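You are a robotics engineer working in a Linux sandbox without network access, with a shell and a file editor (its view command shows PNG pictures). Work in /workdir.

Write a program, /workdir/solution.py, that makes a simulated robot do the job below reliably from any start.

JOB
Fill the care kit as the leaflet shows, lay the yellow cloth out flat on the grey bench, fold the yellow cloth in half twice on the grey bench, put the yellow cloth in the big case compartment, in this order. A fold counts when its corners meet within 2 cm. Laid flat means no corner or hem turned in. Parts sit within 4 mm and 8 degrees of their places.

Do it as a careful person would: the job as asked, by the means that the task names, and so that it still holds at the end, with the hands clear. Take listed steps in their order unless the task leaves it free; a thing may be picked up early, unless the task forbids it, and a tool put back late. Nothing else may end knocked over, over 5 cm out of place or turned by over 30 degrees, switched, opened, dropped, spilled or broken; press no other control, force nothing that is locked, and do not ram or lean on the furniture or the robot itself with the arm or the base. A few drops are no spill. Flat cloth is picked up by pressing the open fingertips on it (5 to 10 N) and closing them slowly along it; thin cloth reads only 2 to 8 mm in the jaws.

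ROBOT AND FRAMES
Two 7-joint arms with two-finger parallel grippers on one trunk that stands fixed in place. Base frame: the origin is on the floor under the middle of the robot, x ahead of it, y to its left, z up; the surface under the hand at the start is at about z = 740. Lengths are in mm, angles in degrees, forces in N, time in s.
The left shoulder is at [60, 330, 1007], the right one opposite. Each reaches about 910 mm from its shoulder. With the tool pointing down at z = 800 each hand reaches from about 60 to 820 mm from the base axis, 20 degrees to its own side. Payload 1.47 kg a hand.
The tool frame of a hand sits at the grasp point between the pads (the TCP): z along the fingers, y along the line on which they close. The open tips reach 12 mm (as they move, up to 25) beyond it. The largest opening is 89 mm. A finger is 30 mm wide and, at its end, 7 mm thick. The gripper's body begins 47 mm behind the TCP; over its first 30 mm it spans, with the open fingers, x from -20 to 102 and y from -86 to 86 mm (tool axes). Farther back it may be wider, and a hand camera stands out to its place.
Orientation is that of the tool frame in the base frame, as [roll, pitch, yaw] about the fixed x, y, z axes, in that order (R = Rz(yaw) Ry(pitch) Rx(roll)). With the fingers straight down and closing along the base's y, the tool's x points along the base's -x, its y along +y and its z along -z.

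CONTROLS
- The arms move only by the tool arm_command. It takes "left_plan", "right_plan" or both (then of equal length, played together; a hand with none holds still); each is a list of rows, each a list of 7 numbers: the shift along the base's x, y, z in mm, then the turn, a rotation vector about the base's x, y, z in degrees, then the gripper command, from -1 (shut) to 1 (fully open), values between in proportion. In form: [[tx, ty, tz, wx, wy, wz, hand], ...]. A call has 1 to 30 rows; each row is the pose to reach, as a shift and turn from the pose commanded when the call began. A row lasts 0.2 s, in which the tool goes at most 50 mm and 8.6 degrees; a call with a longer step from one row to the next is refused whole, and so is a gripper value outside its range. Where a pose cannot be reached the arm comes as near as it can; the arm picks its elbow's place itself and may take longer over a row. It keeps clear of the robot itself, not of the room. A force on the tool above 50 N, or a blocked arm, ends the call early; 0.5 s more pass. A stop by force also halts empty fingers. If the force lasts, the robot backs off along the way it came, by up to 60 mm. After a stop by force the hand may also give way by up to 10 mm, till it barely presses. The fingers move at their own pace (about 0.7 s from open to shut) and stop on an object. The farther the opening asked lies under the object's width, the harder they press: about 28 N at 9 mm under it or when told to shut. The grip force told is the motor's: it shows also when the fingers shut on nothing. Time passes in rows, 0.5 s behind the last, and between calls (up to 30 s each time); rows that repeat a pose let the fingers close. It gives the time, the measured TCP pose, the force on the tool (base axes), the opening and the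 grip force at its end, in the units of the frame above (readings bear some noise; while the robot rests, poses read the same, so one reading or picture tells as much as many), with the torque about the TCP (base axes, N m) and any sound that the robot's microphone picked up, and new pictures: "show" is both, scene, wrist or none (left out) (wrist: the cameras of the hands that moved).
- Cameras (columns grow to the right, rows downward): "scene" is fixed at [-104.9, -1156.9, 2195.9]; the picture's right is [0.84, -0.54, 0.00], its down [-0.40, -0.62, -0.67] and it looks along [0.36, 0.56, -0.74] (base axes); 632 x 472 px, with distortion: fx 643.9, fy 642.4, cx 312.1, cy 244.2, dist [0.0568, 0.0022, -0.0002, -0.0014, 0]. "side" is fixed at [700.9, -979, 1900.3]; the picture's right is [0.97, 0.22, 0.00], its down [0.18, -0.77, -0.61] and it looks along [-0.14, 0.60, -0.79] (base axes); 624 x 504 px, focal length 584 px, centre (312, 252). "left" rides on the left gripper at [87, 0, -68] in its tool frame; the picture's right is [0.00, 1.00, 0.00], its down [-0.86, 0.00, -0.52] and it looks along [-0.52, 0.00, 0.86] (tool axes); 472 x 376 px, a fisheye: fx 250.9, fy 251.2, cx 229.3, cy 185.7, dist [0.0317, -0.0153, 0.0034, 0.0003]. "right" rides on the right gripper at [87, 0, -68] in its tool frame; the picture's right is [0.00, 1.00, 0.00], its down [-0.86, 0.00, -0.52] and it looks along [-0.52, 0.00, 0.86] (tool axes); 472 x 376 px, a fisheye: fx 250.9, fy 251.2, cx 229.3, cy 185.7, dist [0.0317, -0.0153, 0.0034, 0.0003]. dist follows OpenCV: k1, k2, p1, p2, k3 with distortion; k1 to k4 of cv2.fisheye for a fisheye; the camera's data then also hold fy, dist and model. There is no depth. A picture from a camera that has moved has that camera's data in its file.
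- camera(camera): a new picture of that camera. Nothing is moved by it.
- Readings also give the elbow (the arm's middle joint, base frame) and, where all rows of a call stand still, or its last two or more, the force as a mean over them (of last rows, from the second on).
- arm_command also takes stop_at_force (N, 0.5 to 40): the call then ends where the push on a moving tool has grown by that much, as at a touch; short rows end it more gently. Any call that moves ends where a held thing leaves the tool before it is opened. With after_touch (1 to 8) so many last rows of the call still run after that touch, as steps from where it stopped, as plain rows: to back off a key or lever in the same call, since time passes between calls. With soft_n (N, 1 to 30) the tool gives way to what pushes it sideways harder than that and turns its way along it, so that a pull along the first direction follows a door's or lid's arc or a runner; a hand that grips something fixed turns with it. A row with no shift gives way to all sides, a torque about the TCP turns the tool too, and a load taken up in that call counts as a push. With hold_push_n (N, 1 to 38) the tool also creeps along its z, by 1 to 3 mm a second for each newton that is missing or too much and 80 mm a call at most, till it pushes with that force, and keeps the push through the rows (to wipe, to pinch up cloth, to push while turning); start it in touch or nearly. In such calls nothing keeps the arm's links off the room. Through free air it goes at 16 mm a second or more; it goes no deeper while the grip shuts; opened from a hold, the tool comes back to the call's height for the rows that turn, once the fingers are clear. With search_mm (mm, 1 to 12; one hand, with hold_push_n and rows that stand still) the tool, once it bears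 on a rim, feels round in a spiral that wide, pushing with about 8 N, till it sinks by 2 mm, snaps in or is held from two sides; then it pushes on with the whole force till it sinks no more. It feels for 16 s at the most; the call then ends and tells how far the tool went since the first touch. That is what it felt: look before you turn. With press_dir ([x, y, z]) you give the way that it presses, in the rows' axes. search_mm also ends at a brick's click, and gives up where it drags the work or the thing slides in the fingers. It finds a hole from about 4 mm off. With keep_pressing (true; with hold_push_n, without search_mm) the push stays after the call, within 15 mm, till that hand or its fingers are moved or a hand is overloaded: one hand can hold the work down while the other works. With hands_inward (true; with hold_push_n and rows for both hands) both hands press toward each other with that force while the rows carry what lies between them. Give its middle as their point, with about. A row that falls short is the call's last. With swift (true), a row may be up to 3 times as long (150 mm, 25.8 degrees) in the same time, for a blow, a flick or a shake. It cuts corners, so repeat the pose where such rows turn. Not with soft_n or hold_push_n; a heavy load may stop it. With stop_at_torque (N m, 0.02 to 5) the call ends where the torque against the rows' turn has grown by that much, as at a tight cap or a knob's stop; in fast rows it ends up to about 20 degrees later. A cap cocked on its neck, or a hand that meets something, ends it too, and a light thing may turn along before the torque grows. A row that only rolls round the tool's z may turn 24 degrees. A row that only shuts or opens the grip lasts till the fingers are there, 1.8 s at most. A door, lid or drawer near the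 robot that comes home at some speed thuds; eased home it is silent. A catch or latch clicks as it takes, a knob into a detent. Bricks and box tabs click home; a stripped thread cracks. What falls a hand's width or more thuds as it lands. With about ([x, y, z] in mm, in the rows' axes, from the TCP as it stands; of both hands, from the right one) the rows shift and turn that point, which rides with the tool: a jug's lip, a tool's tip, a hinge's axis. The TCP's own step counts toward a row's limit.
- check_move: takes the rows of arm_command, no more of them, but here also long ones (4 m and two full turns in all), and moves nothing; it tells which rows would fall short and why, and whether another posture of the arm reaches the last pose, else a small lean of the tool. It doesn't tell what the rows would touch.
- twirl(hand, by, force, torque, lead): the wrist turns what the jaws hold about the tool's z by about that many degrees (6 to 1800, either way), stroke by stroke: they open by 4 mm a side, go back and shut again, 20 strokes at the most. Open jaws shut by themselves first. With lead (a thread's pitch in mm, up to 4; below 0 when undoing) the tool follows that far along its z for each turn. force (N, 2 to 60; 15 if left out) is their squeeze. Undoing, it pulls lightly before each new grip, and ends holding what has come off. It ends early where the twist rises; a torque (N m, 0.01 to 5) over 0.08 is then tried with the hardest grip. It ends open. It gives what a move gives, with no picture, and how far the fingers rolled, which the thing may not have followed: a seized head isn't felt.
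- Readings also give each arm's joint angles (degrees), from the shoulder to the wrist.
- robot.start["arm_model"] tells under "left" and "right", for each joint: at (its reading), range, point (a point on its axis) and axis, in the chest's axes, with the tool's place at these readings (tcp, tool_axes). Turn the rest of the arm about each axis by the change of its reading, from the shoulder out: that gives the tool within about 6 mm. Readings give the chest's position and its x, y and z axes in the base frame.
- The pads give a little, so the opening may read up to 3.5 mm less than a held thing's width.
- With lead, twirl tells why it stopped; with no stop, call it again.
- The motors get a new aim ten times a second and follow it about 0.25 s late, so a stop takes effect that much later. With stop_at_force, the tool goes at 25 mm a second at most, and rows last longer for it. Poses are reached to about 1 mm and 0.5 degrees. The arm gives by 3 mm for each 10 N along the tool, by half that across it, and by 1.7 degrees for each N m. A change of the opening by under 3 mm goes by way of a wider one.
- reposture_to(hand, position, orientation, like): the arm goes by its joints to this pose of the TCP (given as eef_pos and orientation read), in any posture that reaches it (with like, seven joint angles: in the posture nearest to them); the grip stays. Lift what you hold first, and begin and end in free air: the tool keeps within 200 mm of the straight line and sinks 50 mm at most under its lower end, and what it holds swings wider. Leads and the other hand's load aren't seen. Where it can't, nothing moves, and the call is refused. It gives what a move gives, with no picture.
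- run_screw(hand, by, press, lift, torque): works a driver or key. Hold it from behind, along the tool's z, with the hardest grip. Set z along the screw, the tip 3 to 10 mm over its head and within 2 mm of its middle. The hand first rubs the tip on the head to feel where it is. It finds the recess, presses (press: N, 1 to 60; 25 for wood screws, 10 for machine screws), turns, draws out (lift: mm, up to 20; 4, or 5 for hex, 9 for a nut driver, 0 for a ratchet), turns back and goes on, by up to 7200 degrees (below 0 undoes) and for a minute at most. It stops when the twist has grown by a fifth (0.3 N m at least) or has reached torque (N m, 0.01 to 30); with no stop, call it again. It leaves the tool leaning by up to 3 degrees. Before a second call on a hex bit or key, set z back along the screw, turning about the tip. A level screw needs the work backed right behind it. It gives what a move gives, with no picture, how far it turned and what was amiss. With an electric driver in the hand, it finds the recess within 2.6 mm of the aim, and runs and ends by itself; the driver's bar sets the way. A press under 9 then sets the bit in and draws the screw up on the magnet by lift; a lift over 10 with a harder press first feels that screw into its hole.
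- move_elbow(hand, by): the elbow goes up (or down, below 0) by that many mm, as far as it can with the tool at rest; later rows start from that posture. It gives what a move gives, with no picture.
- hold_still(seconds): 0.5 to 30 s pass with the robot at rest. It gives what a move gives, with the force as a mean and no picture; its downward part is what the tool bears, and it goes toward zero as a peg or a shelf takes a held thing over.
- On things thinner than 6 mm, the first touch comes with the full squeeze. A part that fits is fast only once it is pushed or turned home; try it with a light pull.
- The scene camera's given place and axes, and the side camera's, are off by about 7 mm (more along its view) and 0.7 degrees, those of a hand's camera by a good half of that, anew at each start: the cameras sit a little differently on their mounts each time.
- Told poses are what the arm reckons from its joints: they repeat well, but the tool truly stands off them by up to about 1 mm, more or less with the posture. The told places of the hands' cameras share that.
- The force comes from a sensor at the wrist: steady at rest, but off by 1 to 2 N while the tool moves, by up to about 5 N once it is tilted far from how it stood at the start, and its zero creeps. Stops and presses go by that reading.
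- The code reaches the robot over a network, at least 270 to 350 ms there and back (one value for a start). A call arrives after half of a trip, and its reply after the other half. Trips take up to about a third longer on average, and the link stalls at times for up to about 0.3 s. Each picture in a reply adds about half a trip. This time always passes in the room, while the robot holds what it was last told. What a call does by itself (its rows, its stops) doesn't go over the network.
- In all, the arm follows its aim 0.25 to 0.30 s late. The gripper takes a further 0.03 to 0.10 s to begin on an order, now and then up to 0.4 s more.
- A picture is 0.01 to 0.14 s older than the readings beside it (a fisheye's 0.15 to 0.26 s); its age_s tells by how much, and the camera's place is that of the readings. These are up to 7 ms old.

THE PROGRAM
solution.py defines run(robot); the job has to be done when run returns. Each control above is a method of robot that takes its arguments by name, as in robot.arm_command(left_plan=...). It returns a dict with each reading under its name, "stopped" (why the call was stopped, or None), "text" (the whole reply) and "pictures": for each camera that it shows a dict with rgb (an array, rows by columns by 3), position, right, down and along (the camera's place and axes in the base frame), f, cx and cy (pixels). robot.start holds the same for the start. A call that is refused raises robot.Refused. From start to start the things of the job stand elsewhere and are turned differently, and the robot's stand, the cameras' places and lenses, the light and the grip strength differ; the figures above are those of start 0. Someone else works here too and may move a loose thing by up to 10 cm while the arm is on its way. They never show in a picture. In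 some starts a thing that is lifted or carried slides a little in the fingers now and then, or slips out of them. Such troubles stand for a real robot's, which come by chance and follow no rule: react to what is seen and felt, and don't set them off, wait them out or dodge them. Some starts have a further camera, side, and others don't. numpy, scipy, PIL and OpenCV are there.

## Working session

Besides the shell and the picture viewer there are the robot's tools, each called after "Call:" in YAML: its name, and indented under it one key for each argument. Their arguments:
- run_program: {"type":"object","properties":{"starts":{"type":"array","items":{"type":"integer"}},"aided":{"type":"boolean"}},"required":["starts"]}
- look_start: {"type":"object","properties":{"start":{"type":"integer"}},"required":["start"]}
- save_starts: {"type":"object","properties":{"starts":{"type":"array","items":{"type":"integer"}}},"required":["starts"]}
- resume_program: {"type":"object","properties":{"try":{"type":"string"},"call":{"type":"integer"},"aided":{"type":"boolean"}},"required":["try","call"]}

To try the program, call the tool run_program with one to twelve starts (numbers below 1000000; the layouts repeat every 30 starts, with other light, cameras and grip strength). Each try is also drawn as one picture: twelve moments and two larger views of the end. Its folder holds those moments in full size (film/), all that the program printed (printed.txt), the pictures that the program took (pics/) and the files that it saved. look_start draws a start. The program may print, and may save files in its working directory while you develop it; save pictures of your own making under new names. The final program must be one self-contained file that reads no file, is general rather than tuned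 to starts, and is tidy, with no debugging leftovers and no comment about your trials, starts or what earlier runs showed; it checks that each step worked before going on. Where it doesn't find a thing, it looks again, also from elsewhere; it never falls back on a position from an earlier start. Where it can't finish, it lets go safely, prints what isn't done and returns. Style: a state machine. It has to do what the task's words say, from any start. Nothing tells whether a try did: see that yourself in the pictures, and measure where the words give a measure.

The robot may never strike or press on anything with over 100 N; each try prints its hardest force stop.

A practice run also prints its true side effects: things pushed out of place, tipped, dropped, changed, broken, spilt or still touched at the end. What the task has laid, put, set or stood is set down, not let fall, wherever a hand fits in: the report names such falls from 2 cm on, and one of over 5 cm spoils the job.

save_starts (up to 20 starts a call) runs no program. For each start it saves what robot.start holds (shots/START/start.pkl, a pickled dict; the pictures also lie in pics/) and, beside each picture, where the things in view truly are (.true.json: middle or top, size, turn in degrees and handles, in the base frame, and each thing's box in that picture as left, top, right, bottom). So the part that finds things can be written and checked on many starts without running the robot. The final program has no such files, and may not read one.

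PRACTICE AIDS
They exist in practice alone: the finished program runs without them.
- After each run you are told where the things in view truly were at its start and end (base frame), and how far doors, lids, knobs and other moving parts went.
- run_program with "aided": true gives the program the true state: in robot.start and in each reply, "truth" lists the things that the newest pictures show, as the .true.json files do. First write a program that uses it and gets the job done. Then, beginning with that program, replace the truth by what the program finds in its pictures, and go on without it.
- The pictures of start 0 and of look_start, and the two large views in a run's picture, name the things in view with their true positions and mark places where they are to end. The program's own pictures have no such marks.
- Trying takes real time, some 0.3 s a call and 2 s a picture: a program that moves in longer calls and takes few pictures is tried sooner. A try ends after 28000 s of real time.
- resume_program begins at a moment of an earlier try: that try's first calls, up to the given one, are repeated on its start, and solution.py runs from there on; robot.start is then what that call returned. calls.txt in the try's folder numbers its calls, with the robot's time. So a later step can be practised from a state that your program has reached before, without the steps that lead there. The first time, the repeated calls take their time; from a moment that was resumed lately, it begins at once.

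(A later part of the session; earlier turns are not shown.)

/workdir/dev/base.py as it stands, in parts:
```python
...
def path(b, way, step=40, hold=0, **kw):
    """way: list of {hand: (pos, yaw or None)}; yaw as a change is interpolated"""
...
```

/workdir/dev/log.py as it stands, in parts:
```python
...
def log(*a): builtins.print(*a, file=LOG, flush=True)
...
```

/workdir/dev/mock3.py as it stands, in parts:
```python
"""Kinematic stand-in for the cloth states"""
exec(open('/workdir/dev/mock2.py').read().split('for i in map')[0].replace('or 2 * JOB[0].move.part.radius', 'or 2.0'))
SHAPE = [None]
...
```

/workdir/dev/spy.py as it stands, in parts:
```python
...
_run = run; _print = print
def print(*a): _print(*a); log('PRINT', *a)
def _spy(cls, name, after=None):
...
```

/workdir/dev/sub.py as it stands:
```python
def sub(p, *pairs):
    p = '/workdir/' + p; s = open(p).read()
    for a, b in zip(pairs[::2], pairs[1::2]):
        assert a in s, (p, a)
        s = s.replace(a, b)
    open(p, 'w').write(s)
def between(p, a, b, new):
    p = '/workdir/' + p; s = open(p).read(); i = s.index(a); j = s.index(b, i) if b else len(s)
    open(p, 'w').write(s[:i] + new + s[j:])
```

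Call:
run_program:
  starts: [0,2,3,5,6,8,10,13,14,18,21,25]
  aided: true

```text
start 0: the program ran to its end; ended at 440 s after 166 calls; force stops 0; side effects: none; picture: runs/044_start0/film.png
truly, at the start (base frame, mm): wax tin middle [499.0, -196.0, 760.0], turned 71.0 degrees; round sponge middle [502.0, -603.0, 761.0], turned -96.0 degrees; oil bottle middle [573.0, -247.0, 790.0], turned 93.0 degrees; grease tub middle [509.0, -367.0, 770.0], turned 22.0 degrees; paint bottle middle [597.0, -495.0, 777.0], turned 13.0 degrees; saddle brush middle [669.0, -324.0, 756.0], turned -92.0 degrees; yellow cloth middle [426.0, 172.0, 757.0], its own corners [[300.0, 163.0, 742.0], [402.0, 167.0, 741.0], [568.0, 227.0, 741.0], [397.0, 110.0, 741.0]], 26% lying open; grey bench top [585.0, -200.0, 740.0], turned -90.0 degrees; big case compartment top [343.0, -337.0, 757.0], turned -90.0 degrees; care kit work board middle [415.0, -400.0, 746.0], turned -90.0 degrees; care kit case middle [343.0, -400.0, 767.0], turned -90.0 degrees
truly, at the end (base frame, mm): wax tin middle [499.0, -196.0, 760.0], turned 71.0 degrees; round sponge middle [502.0, -603.0, 761.0], turned -96.0 degrees; oil bottle middle [573.0, -247.0, 790.0], turned 93.0 degrees; grease tub middle [509.0, -367.0, 770.0], turned 22.0 degrees; paint bottle middle [597.0, -495.0, 777.0], turned 13.0 degrees; saddle brush middle [669.0, -324.0, 756.0], turned -92.0 degrees; yellow cloth middle [438.0, 9.0, 745.0], its own corners [[307.0, -119.0, 741.0], [280.0, 150.0, 741.0], [579.0, 165.0, 745.0], [585.0, -112.0, 746.0]], 84% lying open; grey bench top [585.0, -200.0, 740.0], turned -90.0 degrees; big case compartment top [343.0, -337.0, 757.0], turned -90.0 degrees
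fetch_corner: the left hand did not get hold of the cloth
fetch_corner: the left hand did not get hold of the cloth
lay_out: the left hand fell short
lay_out: the left hand fell short
lay_out: the left hand fell short
lay_out: the left hand fell short
lay_out: the left hand fell short
lay_out: the left hand fell short
Not done: recover

start 2: the program ran to its end; ended at 601 s after 243 calls; force stops 0; side effects: none; picture: runs/044_start2/film.png
truly, at the start (base frame, mm): wax tin middle [739.0, -155.0, 762.0], turned -131.0 degrees; round sponge middle [652.0, -281.0, 767.0], turned -105.0 degrees; oil bottle middle [670.0, -553.0, 778.0], turned -104.0 degrees; grease tub middle [712.0, -294.0, 770.0], turned 9.0 degrees; paint bottle middle [743.0, -492.0, 777.0], turned -168.0 degrees; saddle brush middle [729.0, -410.0, 768.0], turned 60.0 degrees; yellow cloth middle [667.0, 245.0, 756.0], its own corners [[567.0, 182.0, 741.0], [652.0, 223.0, 740.0], [778.0, 366.0, 741.0], [702.0, 161.0, 741.0]], 28% lying open; grey bench top [735.0, -150.0, 740.0], turned -90.0 degrees; big case compartment top [493.0, -287.0, 757.0], turned -90.0 degrees; care kit case middle [493.0, -350.0, 767.0], turned -90.0 degrees; care kit work board middle [565.0, -350.0, 746.0], turned -90.0 degrees; care kit leaflet middle [911.0, -353.0, 873.0], turned -89.0 degrees
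truly, at the end (base frame, mm): wax tin middle [739.0, -155.0, 762.0], turned -131.0 degrees; round sponge middle [652.0, -281.0, 767.0], turned -105.0 degrees; oil bottle middle [670.0, -553.0, 778.0], turned -104.0 degrees; grease tub middle [712.0, -294.0, 770.0], turned 9.0 degrees; paint bottle middle [743.0, -492.0, 777.0], turned -168.0 degrees; saddle brush middle [729.0, -410.0, 768.0], turned 60.0 degrees; yellow cloth middle [589.0, 104.0, 750.0], its own corners [[663.0, 228.0, 756.0], [629.0, 179.0, 741.0], [720.0, -27.0, 741.0], [437.0, 51.0, 741.0]], 45% lying open; grey bench top [735.0, -150.0, 740.0], turned -90.0 degrees; big case compartment top [493.0, -287.0, 757.0], turned -90.0 degrees; care kit case middle [493.0, -350.0, 767.0], turned -90.0 degrees; care kit work board middle [565.0, -350.0, 746.0], turned -90.0 degrees
fetch_corner: the left hand did not get hold of the cloth
fetch_corner: the left hand did not get hold of the cloth
fetch_corner: the left hand did not get hold of the cloth
lay_out: the right hand did not get hold of the cloth
lay_out: the right hand did not get hold of the cloth
lay_out: the right hand did not get hold of the cloth
lay_out: stopped in row 14 (right hand): the held thing left the tool; the commanded pose is now the measured one
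fetch_corner: the left hand did not get hold of the cloth
CRASH Traceback (most recent call last):
  File "solution.py", line 1977, in run
    try: _run(Spy(robot))
         ~~~~^^^^^^^^^^^^
  File "solution.py", line 1929, in run
    state = state()
  File "solution.py", line 1943, in g
    r = f(self, *a, **k)
  File "solution.py", line 1726, in fetch_corner
    self.pinch(self.spots, 40, 7)
    ~~~~~~~~~~^^^^^^^^^^^^^^^^^^^
  File "solution.py", line 1943, in g
    r = f(self, *a, **k)
  File "solution.py", line 1574, in pinch
    self.lift(spots, 22)
    ~~~~~~~~~^^^^^^^^^^^
  File "solution.py", line 1565, in lift
    self.arms.move(**{hand: [self.arms.pose(hand).raised(by)] for hand in hands}, step=12)
    ~~~~~~~~~~~~~~^^^^^^^^^^^^^^^^^^^^^^^^^^^^^^^^^^^^^^^^^^^^^^^^^^^^^^^^^^^^^^^^^^^^^^^^
  File "solution.py", line 243, in move
    reply = self.call("arm_command", **{hand + "_plan": plans[hand][:count] for hand in legs}, **options)
  File "solution.py", line 202, in call
    reply = getattr(self.robot, control)(**arguments)
  File "solution.py", line 1892, in f
    if (rep.get('clock') or 0) > LIMIT[0]: raise TimeoutError('dev limit')
                                           ^^^^^^^^^^^^^^^^^^^^^^^^^^^^^^^
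TimeoutError: dev limit

start 3: the program ran to its end; ended at 605 s after 231 calls; force stops 0; side effects: care cloth is still touched; picture: runs/044_start3/film.png
truly, at the start (base frame, mm): wax tin middle [533.0, -95.0, 765.0], turned 174.0 degrees; round sponge middle [491.0, -457.0, 755.0], turned -22.0 degrees; oil bottle middle [550.0, -432.0, 790.0], turned 93.0 degrees; grease tub middle [639.0, -154.0, 758.0], turned -89.0 degrees; paint bottle middle [477.0, -335.0, 777.0], turned 71.0 degrees; saddle brush middle [576.0, -334.0, 768.0], turned 103.0 degrees; yellow cloth middle [539.0, 314.0, 758.0], its own corners [[412.0, 306.0, 742.0], [515.0, 314.0, 741.0], [658.0, 398.0, 741.0], [546.0, 247.0, 741.0]], 25% lying open; grey bench top [585.0, -50.0, 740.0], turned -90.0 degrees; big case compartment top [343.0, -187.0, 757.0], turned -90.0 degrees; care kit work board middle [415.0, -250.0, 746.0], turned -90.0 degrees; care kit case middle [343.0, -250.0, 767.0], turned -90.0 degrees; care kit leaflet middle [766.0, -254.0, 873.0], turned -94.0 degrees
truly, at the end (base frame, mm): wax tin middle [533.0, -95.0, 765.0], turned 174.0 degrees; round sponge middle [491.0, -457.0, 755.0], turned -22.0 degrees; oil bottle middle [550.0, -432.0, 790.0], turned 93.0 degrees; grease tub middle [639.0, -154.0, 758.0], turned -89.0 degrees; paint bottle middle [477.0, -335.0, 777.0], turned 71.0 degrees; saddle brush middle [576.0, -334.0, 768.0], turned 103.0 degrees; yellow cloth middle [442.0, 160.0, 743.0], its own corners [[292.0, 9.0, 741.0], [581.0, 19.0, 763.0], [605.0, 302.0, 741.0], [305.0, 259.0, 747.0]], 84% lying open; grey bench top [585.0, -50.0, 740.0], turned -90.0 degrees; big case compartment top [343.0, -187.0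, 757.0], turned -90.0 degrees; care kit work board middle [415.0, -250.0, 746.0], turned -90.0 degrees; care kit leaflet middle [766.0, -254.0, 873.0], turned -94.0 degrees; care kit case middle [343.0, -250.0, 767.0], turned -90.0 degrees
lay_out: stopped in row 9 (left hand): the held thing left the tool; the commanded pose is now the measured one
gather_cloth: no corner of the cloth can be taken
fetch_corner: the left hand did not get hold of the cloth
CRASH Traceback (most recent call last):
  File "solution.py", line 1977, in run
    try: _run(Spy(robot))
         ~~~~^^^^^^^^^^^^
  File "solution.py", line 1929, in run
    state = state()
  File "solution.py", line 1943, in g
    r = f(self, *a, **k)
  File "solution.py", line 1736, in lay_out
    self.pinch(spots, 38, 7)
    ~~~~~~~~~~^^^^^^^^^^^^^^
  File "solution.py", line 1943, in g
    r = f(self, *a, **k)
  File "solution.py", line 1573, in pinch
    self.press(spots, force, 0)
    ~~~~~~~~~~^^^^^^^^^^^^^^^^^
  File "solution.py", line 1562, in press
    arms.call("arm_command", hold_push_n=force, **plans)
    ~~~~~~~~~^^^^^^^^^^^^^^^^^^^^^^^^^^^^^^^^^^^^^^^^^^^
  File "solution.py", line 202, in call
    reply = getattr(self.robot, control)(**arguments)
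  File "solution.py", line 1892, in f
    if (rep.get('clock') or 0) > LIMIT[0]: raise TimeoutError('dev limit')
                                           ^^^^^^^^^^^^^^^^^^^^^^^^^^^^^^^
TimeoutError: dev limit

start 5: the program ran to its end; ended at 604 s after 235 calls; force stops 1, the hardest at 50 N; side effects: none; picture: runs/044_start5/film.png
truly, at the start (base frame, mm): wax tin middle [540.0, -28.0, 753.0], turned -110.0 degrees; round sponge middle [612.0, -126.0, 762.0], turned 171.0 degrees; oil bottle middle [548.0, -485.0, 778.0], turned 65.0 degrees; grease tub middle [508.0, -368.0, 770.0], turned -171.0 degrees; paint bottle middle [474.0, -457.0, 765.0], turned 141.0 degrees; saddle brush middle [532.0, -237.0, 768.0], turned 177.0 degrees; yellow cloth middle [500.0, 364.0, 757.0], its own corners [[380.0, 367.0, 741.0], [478.0, 355.0, 741.0], [642.0, 427.0, 741.0], [497.0, 283.0, 740.0]], 27% lying open; grey bench top [585.0, -50.0, 740.0], turned -90.0 degrees; big case compartment top [343.0, -187.0, 757.0], turned -90.0 degrees; care kit work board middle [415.0, -250.0, 746.0], turned -90.0 degrees; care kit case middle [343.0, -250.0, 767.0], turned -90.0 degrees; care kit leaflet middle [769.0, -227.0, 873.0], turned -86.0 degrees
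truly, at the end (base frame, mm): wax tin middle [547.0, -43.0, 767.0], turned -112.0 degrees; round sponge middle [612.0, -126.0, 762.0], turned 171.0 degrees; oil bottle middle [548.0, -485.0, 778.0], turned 65.0 degrees; grease tub middle [508.0, -368.0, 770.0], turned -171.0 degrees; paint bottle middle [474.0, -457.0, 765.0], turned 141.0 degrees; saddle brush middle [532.0, -237.0, 768.0], turned 177.0 degrees; yellow cloth middle [435.0, 35.0, 752.0], its own corners [[528.0, -40.0, 740.0], [430.0, 39.0, 748.0], [373.0, 220.0, 741.0], [366.0, -53.0, 756.0]], 36% lying open; grey bench top [585.0, -50.0, 740.0], turned -90.0 degrees; big case compartment top [343.0, -187.0, 757.0], turned -90.0 degrees; care kit work board middle [415.0, -250.0, 746.0], turned -90.0 degrees; care kit case middle [343.0, -250.0, 767.0], turned -90.0 degrees; care kit leaflet middle [769.0, -227.0, 873.0], turned -86.0 degrees
lay_out: the right hand fell short
lay_out: the right hand did not get hold of the cloth
lay_out: the left hand did not get hold of the cloth
lay_out: stopped in row 17 (left hand): the held thing left the tool; the commanded pose is now the measured one
CRASH Traceback (most recent call last):
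  File "solution.py", line 1977, in run
    try: _run(Spy(robot))
         ~~~~^^^^^^^^^^^^
  File "solution.py", line 1929, in run
    state = state()
  File "solution.py", line 1943, in g
    r = f(self, *a, **k)
  File "solution.py", line 1726, in fetch_corner
    self.pinch(self.spots, 40, 7)
    ~~~~~~~~~~^^^^^^^^^^^^^^^^^^^
  File "solution.py", line 1943, in g
    r = f(self, *a, **k)
  File "solution.py", line 1572, in pinch
    self.come_down(spots, opening, check)
    ~~~~~~~~~~~~~~^^^^^^^^^^^^^^^^^^^^^^^
  File "solution.py", line 1543, in come_down
    self.travel(hand, behind_tips(spot, opening).raised(80))
    ~~~~~~~~~~~^^^^^^^^^^^^^^^^^^^^^^^^^^^^^^^^^^^^^^^^^^^^^
  File "solution.py", line 1149, in travel
    arms.go(**{hand: [pose.raised(lift) for pose, lift in zip(poses, lifts)][int(lifts[0] == 0):] + [goal]})
    ~~~~~~~^^^^^^^^^^^^^^^^^^^^^^^^^^^^^^^^^^^^^^^^^^^^^^^^^^^^^^^^^^^^^^^^^^^^^^^^^^^^^^^^^^^^^^^^^^^^^^^^^
  File "solution.py", line 264, in go
    stopped = self.move(**legs_and_options)
  File "solution.py", line 243, in move
    reply = self.call("arm_command", **{hand + "_plan": plans[hand][:count] for hand in legs}, **options)
  File "solution.py", line 202, in call
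    reply = getattr(self.robot, control)(**arguments)
  File "solution.py", line 1892, in f
    if (rep.get('clock') or 0) > LIMIT[0]: raise TimeoutError('dev limit')
                                           ^^^^^^^^^^^^^^^^^^^^^^^^^^^^^^^
TimeoutError: dev limit

start 6: the program ran to its end; ended at 602 s after 229 calls; force stops 0; side effects: none; picture: runs/044_start6/film.png
truly, at the start (base frame, mm): wax tin middle [528.0, -167.0, 765.0], turned 108.0 degrees; round sponge middle [522.0, -251.0, 767.0], turned -178.0 degrees; oil bottle middle [486.0, -462.0, 790.0], turned 59.0 degrees; grease tub middle [581.0, -248.0, 770.0], turned 63.0 degrees; paint bottle middle [591.0, -313.0, 777.0], turned -32.0 degrees; saddle brush middle [577.0, -424.0, 768.0], turned -14.0 degrees; yellow cloth middle [458.0, 273.0, 758.0], its own corners [[339.0, 258.0, 741.0], [446.0, 262.0, 741.0], [582.0, 349.0, 741.0], [474.0, 198.0, 741.0]], 24% lying open; grey bench top [585.0, -150.0, 740.0], turned -90.0 degrees; big case compartment top [343.0, -287.0, 757.0], turned -90.0 degrees; care kit work board middle [415.0, -350.0, 746.0], turned -90.0 degrees; care kit case middle [343.0, -350.0, 767.0], turned -90.0 degrees
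truly, at the end (base frame, mm): wax tin middle [528.0, -167.0, 765.0], turned 108.0 degrees; round sponge middle [522.0, -251.0, 767.0], turned -178.0 degrees; oil bottle middle [486.0, -462.0, 790.0], turned 59.0 degrees; grease tub middle [581.0, -248.0, 770.0], turned 63.0 degrees; paint bottle middle [591.0, -313.0, 777.0], turned -32.0 degrees; saddle brush middle [577.0, -424.0, 768.0], turned -14.0 degrees; yellow cloth middle [492.0, 64.0, 744.0], its own corners [[547.0, -141.0, 742.0], [357.0, 84.0, 741.0], [596.0, 238.0, 752.0], [386.0, 48.0, 742.0]], 42% lying open; grey bench top [585.0, -150.0, 740.0], turned -90.0 degrees; big case compartment top [343.0, -287.0, 757.0], turned -90.0 degrees; care kit work board middle [415.0, -350.0, 746.0], turned -90.0 degrees
lay_out: the left hand did not get hold of the cloth
lay_out: the left hand did not get hold of the cloth
gather_cloth: no corner of the cloth can be taken
lay_out: the right hand did not get hold of the cloth
CRASH Traceback (most recent call last):
  File "solution.py", line 1977, in run
    try: _run(Spy(robot))
         ~~~~^^^^^^^^^^^^
  File "solution.py", line 1929, in run
    state = state()
  File "solution.py", line 1943, in g
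    r = f(self, *a, **k)
  File "solution.py", line 1736, in lay_out
    self.pinch(spots, 38, 7)
    ~~~~~~~~~~^^^^^^^^^^^^^^
  File "solution.py", line 1943, in g
    r = f(self, *a, **k)
  File "solution.py", line 1579, in pinch
    self.unpinch(list(spots))
    ~~~~~~~~~~~~^^^^^^^^^^^^^
  File "solution.py", line 1586, in unpinch
    self.lift(hands, 40)
    ~~~~~~~~~^^^^^^^^^^^
  File "solution.py", line 1565, in lift
    self.arms.move(**{hand: [self.arms.pose(hand).raised(by)] for hand in hands}, step=12)
    ~~~~~~~~~~~~~~^^^^^^^^^^^^^^^^^^^^^^^^^^^^^^^^^^^^^^^^^^^^^^^^^^^^^^^^^^^^^^^^^^^^^^^^
  File "solution.py", line 243, in move
    reply = self.call("arm_command", **{hand + "_plan": plans[hand][:count] for hand in legs}, **options)
  File "solution.py", line 202, in call
    reply = getattr(self.robot, control)(**arguments)
  File "solution.py", line 1892, in f
    if (rep.get('clock') or 0) > LIMIT[0]: raise TimeoutError('dev limit')
                                           ^^^^^^^^^^^^^^^^^^^^^^^^^^^^^^^
TimeoutError: dev limit

start 8: the program ran to its end; ended at 604 s after 252 calls; force stops 0; side effects: none; picture: runs/044_start8/film.png
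truly, at the start (base frame, mm): wax tin middle [686.0, -68.0, 765.0], turned -92.0 degrees; round sponge middle [600.0, -298.0, 767.0], turned 11.0 degrees; oil bottle middle [624.0, -371.0, 790.0], turned 21.0 degrees; grease tub middle [631.0, 6.0, 763.0], turned -131.0 degrees; paint bottle middle [706.0, -410.0, 765.0], turned 83.0 degrees; saddle brush middle [673.0, -200.0, 768.0], turned -90.0 degrees; yellow cloth middle [552.0, 353.0, 755.0], its own corners [[439.0, 361.0, 741.0], [529.0, 346.0, 741.0], [670.0, 416.0, 741.0], [541.0, 265.0, 741.0]], 26% lying open; grey bench top [685.0, 0.0, 740.0], turned -90.0 degrees; big case compartment top [443.0, -137.0, 757.0], turned -90.0 degrees
truly, at the end (base frame, mm): wax tin middle [686.0, -68.0, 765.0], turned -92.0 degrees; round sponge middle [600.0, -298.0, 767.0], turned 11.0 degrees; oil bottle middle [624.0, -371.0, 790.0], turned 21.0 degrees; grease tub middle [631.0, 6.0, 763.0], turned -131.0 degrees; paint bottle middle [706.0, -410.0, 765.0], turned 83.0 degrees; saddle brush middle [673.0, -200.0, 768.0], turned -90.0 degrees; yellow cloth middle [487.0, 72.0, 752.0], its own corners [[549.0, 163.0, 752.0], [414.0, 119.0, 740.0], [583.0, -14.0, 748.0], [350.0, 89.0, 742.0]], 28% lying open; grey bench top [685.0, 0.0, 740.0], turned -90.0 degrees; big case compartment top [443.0, -137.0, 757.0], turned -90.0 degrees; care kit case middle [443.0, -200.0, 767.0], turned -90.0 degrees; care kit work board middle [515.0, -200.0, 746.0], turned -90.0 degrees
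fetch_corner: the left hand did not get hold of the cloth
fetch_corner: the left hand did not get hold of the cloth
fetch_corner: the left hand did not get hold of the cloth
lay_out: the right hand did not get hold of the cloth
lay_out: the left hand did not get hold of the cloth
lay_out: the left hand did not get hold of the cloth
lay_out: the right hand did not get hold of the cloth
lay_out: the right hand did not get hold of the cloth
lay_out: the right hand did not get hold of the cloth
lay_out: the right hand did not get hold of the cloth
CRASH Traceback (most recent call last):
  File "solution.py", line 1977, in run
    try: _run(Spy(robot))
         ~~~~^^^^^^^^^^^^
  File "solution.py", line 1929, in run
    state = state()
  File "solution.py", line 1943, in g
    r = f(self, *a, **k)
  File "solution.py", line 1726, in fetch_corner
    self.pinch(self.spots, 40, 7)
    ~~~~~~~~~~^^^^^^^^^^^^^^^^^^^
  File "solution.py", line 1943, in g
    r = f(self, *a, **k)
  File "solution.py", line 1572, in pinch
    self.come_down(spots, opening, check)
    ~~~~~~~~~~~~~~^^^^^^^^^^^^^^^^^^^^^^^
  File "solution.py", line 1543, in come_down
    self.travel(hand, behind_tips(spot, opening).raised(80))
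    ~~~~~~~~~~~^^^^^^^^^^^^^^^^^^^^^^^^^^^^^^^^^^^^^^^^^^^^^
  File "solution.py", line 1149, in travel
    arms.go(**{hand: [pose.raised(lift) for pose, lift in zip(poses, lifts)][int(lifts[0] == 0):] + [goal]})
    ~~~~~~~^^^^^^^^^^^^^^^^^^^^^^^^^^^^^^^^^^^^^^^^^^^^^^^^^^^^^^^^^^^^^^^^^^^^^^^^^^^^^^^^^^^^^^^^^^^^^^^^^
  File "solution.py", line 264, in go
    stopped = self.move(**legs_and_options)
  File "solution.py", line 243, in move
    reply = self.call("arm_command", **{hand + "_plan": plans[hand][:count] for hand in legs}, **options)
  File "solution.py", line 202, in call
    reply = getattr(self.robot, control)(**arguments)
  File "solution.py", line 1892, in f
    if (rep.get('clock') or 0) > LIMIT[0]: raise TimeoutError('dev limit')
                                           ^^^^^^^^^^^^^^^^^^^^^^^^^^^^^^^
TimeoutError: dev limit

start 10: the program ran to its end; ended at 584 s after 236 calls; force stops 0; side effects: none; picture: runs/044_start10/film.png
truly, at the start (base frame, mm): wax tin middle [615.0, -125.0, 765.0], turned -90.0 degrees; round sponge middle [606.0, -307.0, 767.0], turned -127.0 degrees; oil bottle middle [698.0, -165.0, 790.0], turned -48.0 degrees; grease tub middle [649.0, -45.0, 758.0], turned -24.0 degrees; paint bottle middle [615.0, -400.0, 777.0], turned 165.0 degrees; saddle brush middle [673.0, -250.0, 768.0], turned -90.0 degrees; yellow cloth middle [592.0, 375.0, 759.0], its own corners [[476.0, 339.0, 741.0], [569.0, 355.0, 741.0], [711.0, 487.0, 743.0], [573.0, 340.0, 752.0]], 22% lying open; grey bench top [685.0, -50.0, 740.0], turned -90.0 degrees; big case compartment top [443.0, -187.0, 757.0], turned -90.0 degrees; care kit case middle [443.0, -250.0, 767.0], turned -90.0 degrees
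truly, at the end (base frame, mm): wax tin middle [615.0, -125.0, 765.0], turned -90.0 degrees; round sponge middle [606.0, -307.0, 767.0], turned -127.0 degrees; oil bottle middle [698.0, -165.0, 790.0], turned -48.0 degrees; grease tub middle [649.0, -45.0, 758.0], turned -24.0 degrees; paint bottle middle [615.0, -400.0, 777.0], turned 165.0 degrees; saddle brush middle [673.0, -250.0, 768.0], turned -90.0 degrees; yellow cloth middle [473.0, 76.0, 747.0], its own corners [[290.0, 13.0, 747.0], [450.0, 278.0, 742.0], [616.0, 77.0, 741.0], [573.0, -54.0, 741.0]], 68% lying open; grey bench top [685.0, -50.0, 740.0], turned -90.0 degrees; big case compartment top [443.0, -187.0, 757.0], turned -90.0 degrees; care kit work board middle [515.0, -250.0, 746.0], turned -90.0 degrees; care kit case middle [443.0, -250.0, 767.0], turned -90.0 degrees
fetch_corner: the left hand did not get hold of the cloth
lay_out: the right hand did not get hold of the cloth
fetch_corner: the left hand did not get hold of the cloth
fetch_corner: the left hand did not get hold of the cloth
lay_out: stopped in row 6 (right hand): the held thing left the tool; the commanded pose is now the measured one
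lay_out: the left hand did not get hold of the cloth
lay_out: the left hand did not get hold of the cloth
lay_out: the left hand did not get hold of the cloth
Not done: recover

start 13: the program ran to its end; ended at 601 s after 247 calls; force stops 0; side effects: care cloth is still touched; picture: runs/044_start13/film.png
truly, at the start (base frame, mm): wax tin middle [580.0, -214.0, 765.0], turned -155.0 degrees; round sponge middle [579.0, -560.0, 755.0], turned -27.0 degrees; oil bottle middle [540.0, -455.0, 790.0], turned -54.0 degrees; grease tub middle [501.0, -306.0, 770.0], turned 134.0 degrees; paint bottle middle [626.0, -478.0, 752.0], turned 88.0 degrees; saddle brush middle [578.0, -323.0, 768.0], turned -78.0 degrees; yellow cloth middle [520.0, 283.0, 762.0], its own corners [[404.0, 265.0, 741.0], [515.0, 280.0, 740.0], [612.0, 372.0, 741.0], [484.0, 254.0, 788.0]], 21% lying open; grey bench top [585.0, -150.0, 740.0], turned -90.0 degrees; big case compartment top [343.0, -287.0, 757.0], turned -90.0 degrees; care kit work board middle [415.0, -350.0, 746.0], turned -90.0 degrees; care kit leaflet middle [766.0, -364.0, 873.0], turned -87.0 degrees; care kit case middle [343.0, -350.0, 767.0], turned -90.0 degrees
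truly, at the end (base frame, mm): wax tin middle [580.0, -214.0, 765.0], turned -155.0 degrees; round sponge middle [579.0, -560.0, 755.0], turned -27.0 degrees; oil bottle middle [540.0, -455.0, 790.0], turned -54.0 degrees; grease tub middle [501.0, -306.0, 770.0], turned 134.0 degrees; paint bottle middle [626.0, -478.0, 752.0], turned 88.0 degrees; saddle brush middle [578.0, -323.0, 768.0], turned -78.0 degrees; yellow cloth middle [500.0, 42.0, 747.0], its own corners [[533.0, -122.0, 758.0], [376.0, 113.0, 741.0], [563.0, 213.0, 761.0], [425.0, 27.0, 743.0]], 37% lying open; grey bench top [585.0, -150.0, 740.0], turned -90.0 degrees; big case compartment top [343.0, -287.0, 757.0], turned -90.0 degrees; care kit work board middle [415.0, -350.0, 746.0], turned -90.0 degrees; care kit leaflet middle [766.0, -364.0, 873.0], turned -87.0 degrees; care kit case middle [343.0, -350.0, 767.0], turned -90.0 degrees
lay_out: the right hand did not get hold of the cloth
lay_out: the right hand did not get hold of the cloth
lay_out: stopped in row 4 (right hand): the held thing left the tool; the commanded pose is now the measured one
lay_out: the left hand did not get hold of the cloth
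lay_out: stopped in row 10 (left hand): the held thing left the tool; the commanded pose is now the measured one
lay_out: the left hand did not get hold of the cloth
lay_out: the right hand did not get hold of the cloth
lay_out: the right hand did not get hold of the cloth
lay_out: the right hand did not get hold of the cloth
lay_out: stopped in row 17 (left hand): the held thing left the tool; the commanded pose is now the measured one
CRASH Traceback (most recent call last):
  File "solution.py", line 1977, in run
    try: _run(Spy(robot))
         ~~~~^^^^^^^^^^^^
  File "solution.py", line 1929, in run
    state = state()
  File "solution.py", line 1943, in g
    r = f(self, *a, **k)
  File "solution.py", line 1736, in lay_out
    self.pinch(spots, 38, 7)
    ~~~~~~~~~~^^^^^^^^^^^^^^
  File "solution.py", line 1943, in g
    r = f(self, *a, **k)
  File "solution.py", line 1574, in pinch
    self.lift(spots, 22)
    ~~~~~~~~~^^^^^^^^^^^
  File "solution.py", line 1565, in lift
    self.arms.move(**{hand: [self.arms.pose(hand).raised(by)] for hand in hands}, step=12)
    ~~~~~~~~~~~~~~^^^^^^^^^^^^^^^^^^^^^^^^^^^^^^^^^^^^^^^^^^^^^^^^^^^^^^^^^^^^^^^^^^^^^^^^
  File "solution.py", line 243, in move
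    reply = self.call("arm_command", **{hand + "_plan": plans[hand][:count] for hand in legs}, **options)
  File "solution.py", line 202, in call
    reply = getattr(self.robot, control)(**arguments)
  File "solution.py", line 1892, in f
    if (rep.get('clock') or 0) > LIMIT[0]: raise TimeoutError('dev limit')
                                           ^^^^^^^^^^^^^^^^^^^^^^^^^^^^^^^
TimeoutError: dev limit

start 14: the program ran to its end; ended at 608 s after 225 calls; force stops 0; side effects: none; picture: runs/044_start14/film.png
truly, at the start (base frame, mm): wax tin middle [556.0, -84.0, 753.0], turned -60.0 degrees; round sponge middle [505.0, -260.0, 767.0], turned -90.0 degrees; oil bottle middle [544.0, -516.0, 778.0], turned 144.0 degrees; grease tub middle [581.0, -246.0, 770.0], turned 42.0 degrees; paint bottle middle [596.0, -518.0, 765.0], turned -32.0 degrees; saddle brush middle [563.0, -356.0, 768.0], turned 104.0 degrees; yellow cloth middle [493.0, 317.0, 758.0], its own corners [[370.0, 306.0, 741.0], [480.0, 315.0, 740.0], [590.0, 396.0, 741.0], [469.0, 352.0, 753.0]], 24% lying open; grey bench top [585.0, -100.0, 740.0], turned -90.0 degrees; big case compartment top [343.0, -237.0, 757.0], turned -90.0 degrees; care kit case middle [343.0, -300.0, 767.0], turned -90.0 degrees; care kit work board middle [415.0, -300.0, 746.0], turned -90.0 degrees; care kit leaflet middle [765.0, -281.0, 873.0], turned -100.0 degrees
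truly, at the end (base frame, mm): wax tin middle [556.0, -88.0, 753.0], turned -43.0 degrees; round sponge middle [505.0, -260.0, 767.0], turned -90.0 degrees; oil bottle middle [544.0, -516.0, 778.0], turned 144.0 degrees; grease tub middle [581.0, -246.0, 770.0], turned 42.0 degrees; paint bottle middle [596.0, -518.0, 765.0], turned -32.0 degrees; saddle brush middle [563.0, -356.0, 768.0], turned 104.0 degrees; yellow cloth middle [436.0, -14.0, 750.0], its own corners [[402.0, 169.0, 741.0], [453.0, 14.0, 744.0], [585.0, -67.0, 741.0], [334.0, -112.0, 741.0]], 37% lying open; grey bench top [585.0, -100.0, 740.0], turned -90.0 degrees; big case compartment top [343.0, -237.0, 757.0], turned -90.0 degrees; care kit work board middle [415.0, -300.0, 746.0], turned -90.0 degrees; care kit case middle [343.0, -300.0, 767.0], turned -90.0 degrees; care kit leaflet middle [765.0, -281.0, 873.0], turned -100.0 degrees
lay_out: the left hand did not get hold of the cloth
lay_out: the left hand did not get hold of the cloth
lay_out: stopped in row 18 (left hand): the held thing left the tool; the commanded pose is now the measured one
lay_out: the right hand did not get hold of the cloth
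CRASH Traceback (most recent call last):
  File "solution.py", line 1977, in run
    try: _run(Spy(robot))
         ~~~~^^^^^^^^^^^^
  File "solution.py", line 1929, in run
    state = state()
  File "solution.py", line 1943, in g
    r = f(self, *a, **k)
  File "solution.py", line 1736, in lay_out
    self.pinch(spots, 38, 7)
    ~~~~~~~~~~^^^^^^^^^^^^^^
  File "solution.py", line 1943, in g
    r = f(self, *a, **k)
  File "solution.py", line 1572, in pinch
    self.come_down(spots, opening, check)
    ~~~~~~~~~~~~~~^^^^^^^^^^^^^^^^^^^^^^^
  File "solution.py", line 1540, in come_down
    arms.go(**{hand: [(wide[hand].place, None), wide[hand], over[hand]] for hand in HANDS})
    ~~~~~~~^^^^^^^^^^^^^^^^^^^^^^^^^^^^^^^^^^^^^^^^^^^^^^^^^^^^^^^^^^^^^^^^^^^^^^^^^^^^^^^^
  File "solution.py", line 264, in go
    stopped = self.move(**legs_and_options)
  File "solution.py", line 243, in move
    reply = self.call("arm_command", **{hand + "_plan": plans[hand][:count] for hand in legs}, **options)
  File "solution.py", line 202, in call
    reply = getattr(self.robot, control)(**arguments)
  File "solution.py", line 1892, in f
    if (rep.get('clock') or 0) > LIMIT[0]: raise TimeoutError('dev limit')
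                                           ^^^^^^^^^^^^^^^^^^^^^^^^^^^^^^^
TimeoutError: dev limit

start 18: the program ran to its end; ended at 601 s after 226 calls; force stops 0; side effects: care cloth is still touched; picture: runs/044_start18/film.png
truly, at the start (base frame, mm): wax tin middle [565.0, -125.0, 765.0], turned -90.0 degrees; round sponge middle [577.0, -224.0, 767.0], turned 101.0 degrees; oil bottle middle [634.0, -204.0, 790.0], turned 20.0 degrees; grease tub middle [609.0, -473.0, 758.0], turned -83.0 degrees; paint bottle middle [594.0, -21.0, 752.0], turned -3.0 degrees; saddle brush middle [572.0, -315.0, 768.0], turned -180.0 degrees; yellow cloth middle [480.0, 348.0, 760.0], its own corners [[379.0, 286.0, 741.0], [464.0, 339.0, 741.0], [580.0, 461.0, 741.0], [465.0, 305.0, 760.0]], 23% lying open; grey bench top [635.0, -50.0, 740.0], turned -90.0 degrees; big case compartment top [393.0, -187.0, 757.0], turned -90.0 degrees
truly, at the end (base frame, mm): wax tin middle [565.0, -125.0, 765.0], turned -90.0 degrees; round sponge middle [577.0, -224.0, 767.0], turned 101.0 degrees; oil bottle middle [634.0, -204.0, 790.0], turned 20.0 degrees; grease tub middle [609.0, -473.0, 758.0], turned -83.0 degrees; paint bottle middle [610.0, -38.0, 752.0], turned -6.0 degrees; saddle brush middle [572.0, -315.0, 768.0], turned -180.0 degrees; yellow cloth middle [559.0, 180.0, 747.0], its own corners [[568.0, -23.0, 749.0], [434.0, 204.0, 741.0], [628.0, 348.0, 748.0], [509.0, 101.0, 741.0]], 49% lying open; grey bench top [635.0, -50.0, 740.0], turned -90.0 degrees; big case compartment top [393.0, -187.0, 757.0], turned -90.0 degrees; care kit work board middle [465.0, -250.0, 746.0], turned -90.0 degrees; care kit leaflet middle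 [814.0, -221.0, 873.0], turned -83.0 degrees; care kit case middle [393.0, -250.0, 767.0], turned -90.0 degrees
lay_out: the left hand did not get hold of the cloth
lay_out: the left hand did not get hold of the cloth
lay_out: the left hand did not get hold of the cloth
lay_out: stopped in row 9 (right hand): the held thing left the tool; the commanded pose is now the measured one
CRASH Traceback (most recent call last):
  File "solution.py", line 1977, in run
    try: _run(Spy(robot))
         ~~~~^^^^^^^^^^^^
  File "solution.py", line 1929, in run
    state = state()
  File "solution.py", line 1943, in g
    r = f(self, *a, **k)
  File "solution.py", line 1736, in lay_out
    self.pinch(spots, 38, 7)
    ~~~~~~~~~~^^^^^^^^^^^^^^
  File "solution.py", line 1943, in g
    r = f(self, *a, **k)
  File "solution.py", line 1572, in pinch
    self.come_down(spots, opening, check)
    ~~~~~~~~~~~~~~^^^^^^^^^^^^^^^^^^^^^^^
  File "solution.py", line 1549, in come_down
    arms.go(**{hand: [behind_tips(spot, opening).raised(25)] for hand, spot in spots.items()})
    ~~~~~~~^^^^^^^^^^^^^^^^^^^^^^^^^^^^^^^^^^^^^^^^^^^^^^^^^^^^^^^^^^^^^^^^^^^^^^^^^^^^^^^^^^^
  File "solution.py", line 264, in go
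    stopped = self.move(**legs_and_options)
  File "solution.py", line 243, in move
    reply = self.call("arm_command", **{hand + "_plan": plans[hand][:count] for hand in legs}, **options)
  File "solution.py", line 202, in call
    reply = getattr(self.robot, control)(**arguments)
  File "solution.py", line 1892, in f
    if (rep.get('clock') or 0) > LIMIT[0]: raise TimeoutError('dev limit')
                                           ^^^^^^^^^^^^^^^^^^^^^^^^^^^^^^^
TimeoutError: dev limit

start 21: the program ran to its end; ended at 601 s after 227 calls; force stops 0; side effects: care cloth is still touched; picture: runs/044_start21/film.png
truly, at the start (base frame, mm): wax tin middle [565.0, -175.0, 765.0], turned -90.0 degrees; round sponge middle [544.0, -83.0, 755.0], turned 103.0 degrees; oil bottle middle [633.0, -537.0, 755.0], turned -174.0 degrees; grease tub middle [542.0, -468.0, 770.0], turned 81.0 degrees; paint bottle middle [630.0, -166.0, 777.0], turned -107.0 degrees; saddle brush middle [577.0, -234.0, 768.0], turned 179.0 degrees; yellow cloth middle [513.0, 282.0, 760.0], its own corners [[418.0, 224.0, 741.0], [502.0, 265.0, 740.0], [571.0, 411.0, 741.0], [509.0, 238.0, 750.0]], 18% lying open; grey bench top [635.0, -100.0, 740.0], turned -90.0 degrees; big case compartment top [393.0, -237.0, 757.0], turned -90.0 degrees; care kit case middle [393.0, -300.0, 767.0], turned -90.0 degrees; care kit work board middle [465.0, -300.0, 746.0], turned -90.0 degrees
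truly, at the end (base frame, mm): wax tin middle [565.0, -175.0, 765.0], turned -90.0 degrees; round sponge middle [539.0, -94.0, 755.0], turned 108.0 degrees; oil bottle middle [633.0, -537.0, 755.0], turned -174.0 degrees; grease tub middle [542.0, -468.0, 770.0], turned 81.0 degrees; paint bottle middle [630.0, -166.0, 777.0], turned -107.0 degrees; saddle brush middle [577.0, -234.0, 768.0], turned 179.0 degrees; yellow cloth middle [534.0, 55.0, 750.0], its own corners [[640.0, -96.0, 741.0], [517.0, 93.0, 748.0], [460.0, 223.0, 743.0], [522.0, 26.0, 744.0]], 27% lying open; grey bench top [635.0, -100.0, 740.0], turned -90.0 degrees; big case compartment top [393.0, -237.0, 757.0], turned -90.0 degrees; care kit case middle [393.0, -300.0, 767.0], turned -90.0 degrees; care kit work board middle [465.0, -300.0, 746.0], turned -90.0 degrees
lay_out: the left hand did not get hold of the cloth
fetch_corner: the left hand fell short
lay_out: stopped in row 17 (right hand): the held thing left the tool; the commanded pose is now the measured one
lay_out: the right hand did not get hold of the cloth
CRASH Traceback (most recent call last):
  File "solution.py", line 1977, in run
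    try: _run(Spy(robot))
         ~~~~^^^^^^^^^^^^
  File "solution.py", line 1929, in run
    state = state()
  File "solution.py", line 1943, in g
    r = f(self, *a, **k)
  File "solution.py", line 1727, in fetch_corner
    self.arms.go(left=[(vec(self.goal, BENCH_Z + 35), None), (vec(self.goal, BENCH_Z + 29), None)], step=25)
    ~~~~~~~~~~~~^^^^^^^^^^^^^^^^^^^^^^^^^^^^^^^^^^^^^^^^^^^^^^^^^^^^^^^^^^^^^^^^^^^^^^^^^^^^^^^^^^^^^^^^^^^^
  File "solution.py", line 264, in go
    stopped = self.move(**legs_and_options)
  File "solution.py", line 243, in move
    reply = self.call("arm_command", **{hand + "_plan": plans[hand][:count] for hand in legs}, **options)
  File "solution.py", line 202, in call
    reply = getattr(self.robot, control)(**arguments)
  File "solution.py", line 1892, in f
    if (rep.get('clock') or 0) > LIMIT[0]: raise TimeoutError('dev limit')
                                           ^^^^^^^^^^^^^^^^^^^^^^^^^^^^^^^
TimeoutError: dev limit

start 25: the program ran to its end; ended at 397 s after 160 calls; force stops 0; side effects: none; picture: runs/044_start25/film.png
truly, at the start (base frame, mm): wax tin middle [499.0, -96.0, 765.0], turned -166.0 degrees; round sponge middle [505.0, -210.0, 767.0], turned -90.0 degrees; oil bottle middle [576.0, -479.0, 778.0], turned -178.0 degrees; grease tub middle [585.0, -157.0, 770.0], turned 63.0 degrees; paint bottle middle [506.0, -463.0, 752.0], turned 174.0 degrees; saddle brush middle [621.0, -265.0, 756.0], turned -85.0 degrees; yellow cloth middle [459.0, 304.0, 759.0], its own corners [[354.0, 242.0, 741.0], [439.0, 294.0, 741.0], [529.0, 440.0, 741.0], [490.0, 216.0, 741.0]], 29% lying open; grey bench top [585.0, -50.0, 740.0], turned -90.0 degrees; big case compartment top [343.0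, -187.0, 757.0], turned -90.0 degrees; care kit work board middle [415.0, -250.0, 746.0], turned -90.0 degrees; care kit case middle [343.0, -250.0, 767.0], turned -90.0 degrees; care kit leaflet middle [758.0, -267.0, 873.0], turned -92.0 degrees
truly, at the end (base frame, mm): wax tin middle [499.0, -96.0, 765.0], turned -166.0 degrees; round sponge middle [505.0, -210.0, 767.0], turned -90.0 degrees; oil bottle middle [576.0, -479.0, 778.0], turned -178.0 degrees; grease tub middle [585.0, -157.0, 770.0], turned 63.0 degrees; paint bottle middle [506.0, -463.0, 752.0], turned 174.0 degrees; saddle brush middle [621.0, -265.0, 756.0], turned -85.0 degrees; yellow cloth middle [404.0, 72.0, 748.0], its own corners [[253.0, -38.0, 746.0], [350.0, 253.0, 741.0], [484.0, 58.0, 759.0], [543.0, -47.0, 742.0]], 57% lying open; grey bench top [585.0, -50.0, 740.0], turned -90.0 degrees; big case compartment top [343.0, -187.0, 757.0], turned -90.0 degrees; care kit work board middle [415.0, -250.0, 746.0], turned -90.0 degrees; care kit case middle [343.0, -250.0, 767.0], turned -90.0 degrees; care kit leaflet middle [758.0, -267.0, 873.0], turned -92.0 degrees
lay_out: the left hand did not get hold of the cloth
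lay_out: the left hand did not get hold of the cloth
lay_out: the left hand did not get hold of the cloth
lay_out: the left hand did not get hold of the cloth
lay_out: the left hand did not get hold of the cloth
lay_out: the left hand did not get hold of the cloth
Not done: recover
```

```bash
cd /workdir; python - <<'E'
import sys; sys.path.insert(0,'/workdir/dev')
from sub import *
sub('dev/spy.py', "def print(*a): _print(*a); log('PRINT', *a)", "def print(*a): log('PRINT', *a)")
E
cat > dev/story.py <<'E'
import sys, re, glob
for d in sorted(glob.glob(f'/workdir/runs/{sys.argv[1]}*')):
    out = []; clock = 0
    for l in open(d + '/log.txt'):
        if m := re.search(r'\[([\d.]+) r', l): clock = m.group(1)
        if m := re.match(r'STATE (fetch|lay_out|smooth|fold_once|slide|fold_again|turn_p|carry|gather|unfold|hang|pull|check_case)', l): out.append(m.group(1)[:6].upper())
        elif m := re.match(r'\s+TRUE ([\d.]+).*GAPS ?(.*)', l): out.append(m.group(1) + (f'<{m.group(2)}>' if m.group(2) and len(m.group(2)) > 8 else ''))
        elif l.startswith('PRINT'): out.append('!' + ('missL' if 'left hand did not' in l else 'missR' if 'right hand did not' in l else 'lost' if 'left the tool' in l else l[6:].split(': ')[-1][:30].strip()))
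    print(d.split('start')[1], f'[{clock}]', ' '.join(out))
E
python dev/story.py 044; grep -h "> measure_bench" runs/044_*/log.txt | cut -c19-140
```

```text
0 [439.9] 0.26<13:57 cpu0.1> FETCH !missL 0.28 FETCH !missL 0.29 FETCH 0.63 LAY_OU 0.84 LAY_OU !the left hand fell short 0.84 LAY_OU !the left hand fell short 0.84 LAY_OU !the left hand fell short 0.84 LAY_OU !the left hand fell short 0.84 LAY_OU !the left hand fell short 0.84 LAY_OU !the left hand fell short !recover
10 [584.0] 0.22<13:19 cpu0.1> FETCH 0.2 FETCH !missL 0.21 FETCH 0.24 FETCH 0.24 LAY_OU !missR 0.24 FETCH !missL 0.24 FETCH !missL 0.26 LAY_OU !lost 0.27 FETCH 0.36 LAY_OU 0.84 FETCH 0.59 LAY_OU !missL 0.62 LAY_OU !missL 0.66 LAY_OU !missL !recover
13 [599.3] 0.21 LAY_OU 0.56 LAY_OU !missR 0.59 LAY_OU !missR 0.6 LAY_OU !lost 0.6 LAY_OU !missL 0.61 LAY_OU !lost 0.58 LAY_OU !missL 0.6 LAY_OU !missR 0.61 LAY_OU !missR 0.61 LAY_OU !missR 0.62 LAY_OU !lost 0.38 LAY_OU !CRASH Traceback (most recent c
14 [599.0] 0.24<13:40 cpu0.1> FETCH 0.24<13:58 cpu0.1> LAY_OU 0.68 FETCH 0.45 LAY_OU !missL 0.47 LAY_OU !missL 0.47 LAY_OU !lost 0.45<02:16 cpu0.2> LAY_OU 0.65 FETCH 0.45 LAY_OU 0.82 LAY_OU 0.71 LAY_OU !missR 0.7 FETCH 0.37 LAY_OU !CRASH Traceback (most recent c
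18 [599.8] 0.23<13:38 cpu0.1> LAY_OU 0.34<13:32 cpu0.1> LAY_OU 0.67 LAY_OU 0.81 FETCH 0.46 LAY_OU !missL 0.43 LAY_OU 0.86 FETCH 0.55 LAY_OU 0.55 LAY_OU !missL 0.58 LAY_OU !missL 0.58 LAY_OU !lost 0.48 LAY_OU !CRASH Traceback (most recent c
2 [599.8] 0.28 FETCH !missL 0.29 FETCH !missL 0.29 FETCH !missL 0.3 FETCH 0.53 FETCH 0.52 LAY_OU !missR 0.52 FETCH 0.44 FETCH 0.45 LAY_OU !missR 0.47 LAY_OU !missR 0.48 LAY_OU !lost 0.46 FETCH !missL 0.46 FETCH !CRASH Traceback (most recent c
21 [598.8] 0.18<13:29 cpu0.1> LAY_OU 0.32<13:50 cpu0.1> LAY_OU !missL 0.34<13:43 cpu0.1> FETCH !the left hand fell short 0.34<13:43 cpu0.1> LAY_OU 0.51 LAY_OU 0.54 FETCH 0.3 FETCH 0.32 LAY_OU !lost 0.29<13:49 cpu0.2> LAY_OU 0.42 LAY_OU !missR 0.44 FETCH 0.31 FETCH !CRASH Traceback (most recent c
25 [396.9] 0.29 LAY_OU 0.91 FETCH 0.54 LAY_OU !missL 0.54 LAY_OU !missL 0.54 LAY_OU !missL 0.55 LAY_OU !missL 0.56 LAY_OU !missL 0.57 LAY_OU !missL !recover
3 [596.6] 0.25 FETCH 0.5 LAY_OU 0.82 FETCH 0.48 LAY_OU !lost 0.26<02:30 cpu0.1> LAY_OU 0.25<02:57 cpu0.2> GATHER !no corner of the cloth can be 0.25<02:57 cpu0.1> LAY_OU 0.44 LAY_OU 0.5 LAY_OU 0.86 LAY_OU 0.9 FETCH !missL 0.91 LAY_OU !CRASH Traceback (most recent c
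5 [599.7] 0.27 FETCH 0.27 LAY_OU !the right hand fell short 0.49<13:48 cpu0.1> LAY_OU !missR 0.49<13:52 cpu0.1> LAY_OU !missL 0.49<13:53 cpu0.1> LAY_OU !lost 0.37 LAY_OU 0.44<12:27 cpu0.1> FETCH 0.42<12:24 cpu0.1> LAY_OU 0.7 LAY_OU 0.71 FETCH 0.42 LAY_OU 0.64 FETCH 0.36 FETCH !CRASH Traceback (most recent c
6 [599.9] 0.24 FETCH 0.68 LAY_OU 0.95 FETCH 0.55 LAY_OU !missL 0.55 LAY_OU !missL 0.55 LAY_OU 0.68 LAY_OU 0.67 LAY_OU 0.6 FETCH 0.31 GATHER !no corner of the cloth can be 0.31 LAY_OU 0.42<13:44 cpu0.2> LAY_OU !missR 0.42<13:46 cpu0.2> LAY_OU !CRASH Traceback (most recent c
8 [597.8] 0.26 FETCH !missL 0.27 FETCH !missL 0.28 FETCH 0.28 FETCH !missL 0.29 LAY_OU 0.53<13:53 cpu0.1> LAY_OU !missR 0.54<13:50 cpu0.1> LAY_OU !missL 0.55<13:51 cpu0.2> LAY_OU !missL 0.54<13:55 cpu0.2> LAY_OU !missR 0.56<13:53 cpu0.2> LAY_OU !missR 0.56 LAY_OU !missR 0.57 LAY_OU !missR 0.58 FETCH 0.28 FETCH !CRASH Traceback (most recent c
 front 184.8 brink 448.4 zone [565.  19.] case [ 342.8 -400.6  782. ] mount [-2.551, 0.427, 4.282, 0.029, -0.353, 0.061] c
 front 285.8 brink 598.5 zone [660. 170.] case [ 444.  -249.7  782. ] mount [-0.081, -1.865, 10.423, -0.106, 0.088, 0.229]
 front 183.8 brink 498.4 zone [564.  70.] case [ 343.1 -350.4  782. ] mount [-3.018, 3.252, -1.701, 0.037, 0.28, 0.112] cp
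 front 182.1 brink 548.2 zone [562. 120.] case [ 343.9 -299.9  782. ] mount [1.936, -0.336, 8.218, -0.313, 0.296, -0.306] 
 front 237.2 brink 597.6 zone [617. 170.] case [ 392.5 -250.   782. ] mount [-2.345, 1.098, 5.948, -0.292, 0.253, 0.229] c
 front 335.4 brink 497.3 zone [660.  69.] case [ 492.3 -350.6  782. ] mount [0.121, -0.402, 5.173, -0.401, 0.329, 0.015] c
 front 235.3 brink 548.1 zone [615. 120.] case [ 392.1 -300.   782. ] mount [0.435, 0.781, 3.941, -0.003, 0.134, 0.098] cp
 front 185.0 brink 598.1 zone [565. 170.] case [ 342.3 -249.9  782. ] mount [2.792, 3.036, 2.966, -0.34, 0.126, 0.394] cpu
 front 184.0 brink 599.5 zone [564. 170.] case [ 342.6 -250.3  782. ] mount [-1.414, -1.39, -6.476, -0.675, -0.071, 0.38] 
 front 186.7 brink 598.1 zone [567. 170.] case [ 343.1 -250.   782. ] mount [-1.494, -0.733, 0.704, -0.242, 0.235, -0.197]
 front 187.3 brink 498.2 zone [567.  70.] case [ 343.9 -350.5  782. ] mount [-1.804, -0.511, -0.153, -0.277, 0.483, -0.188
 front 284.2 brink 649.1 zone [620. 220.] case [ 441.7 -200.1  782. ] mount [-1.86, 4.525, 0.955, -0.485, 0.287, -0.196] c
```

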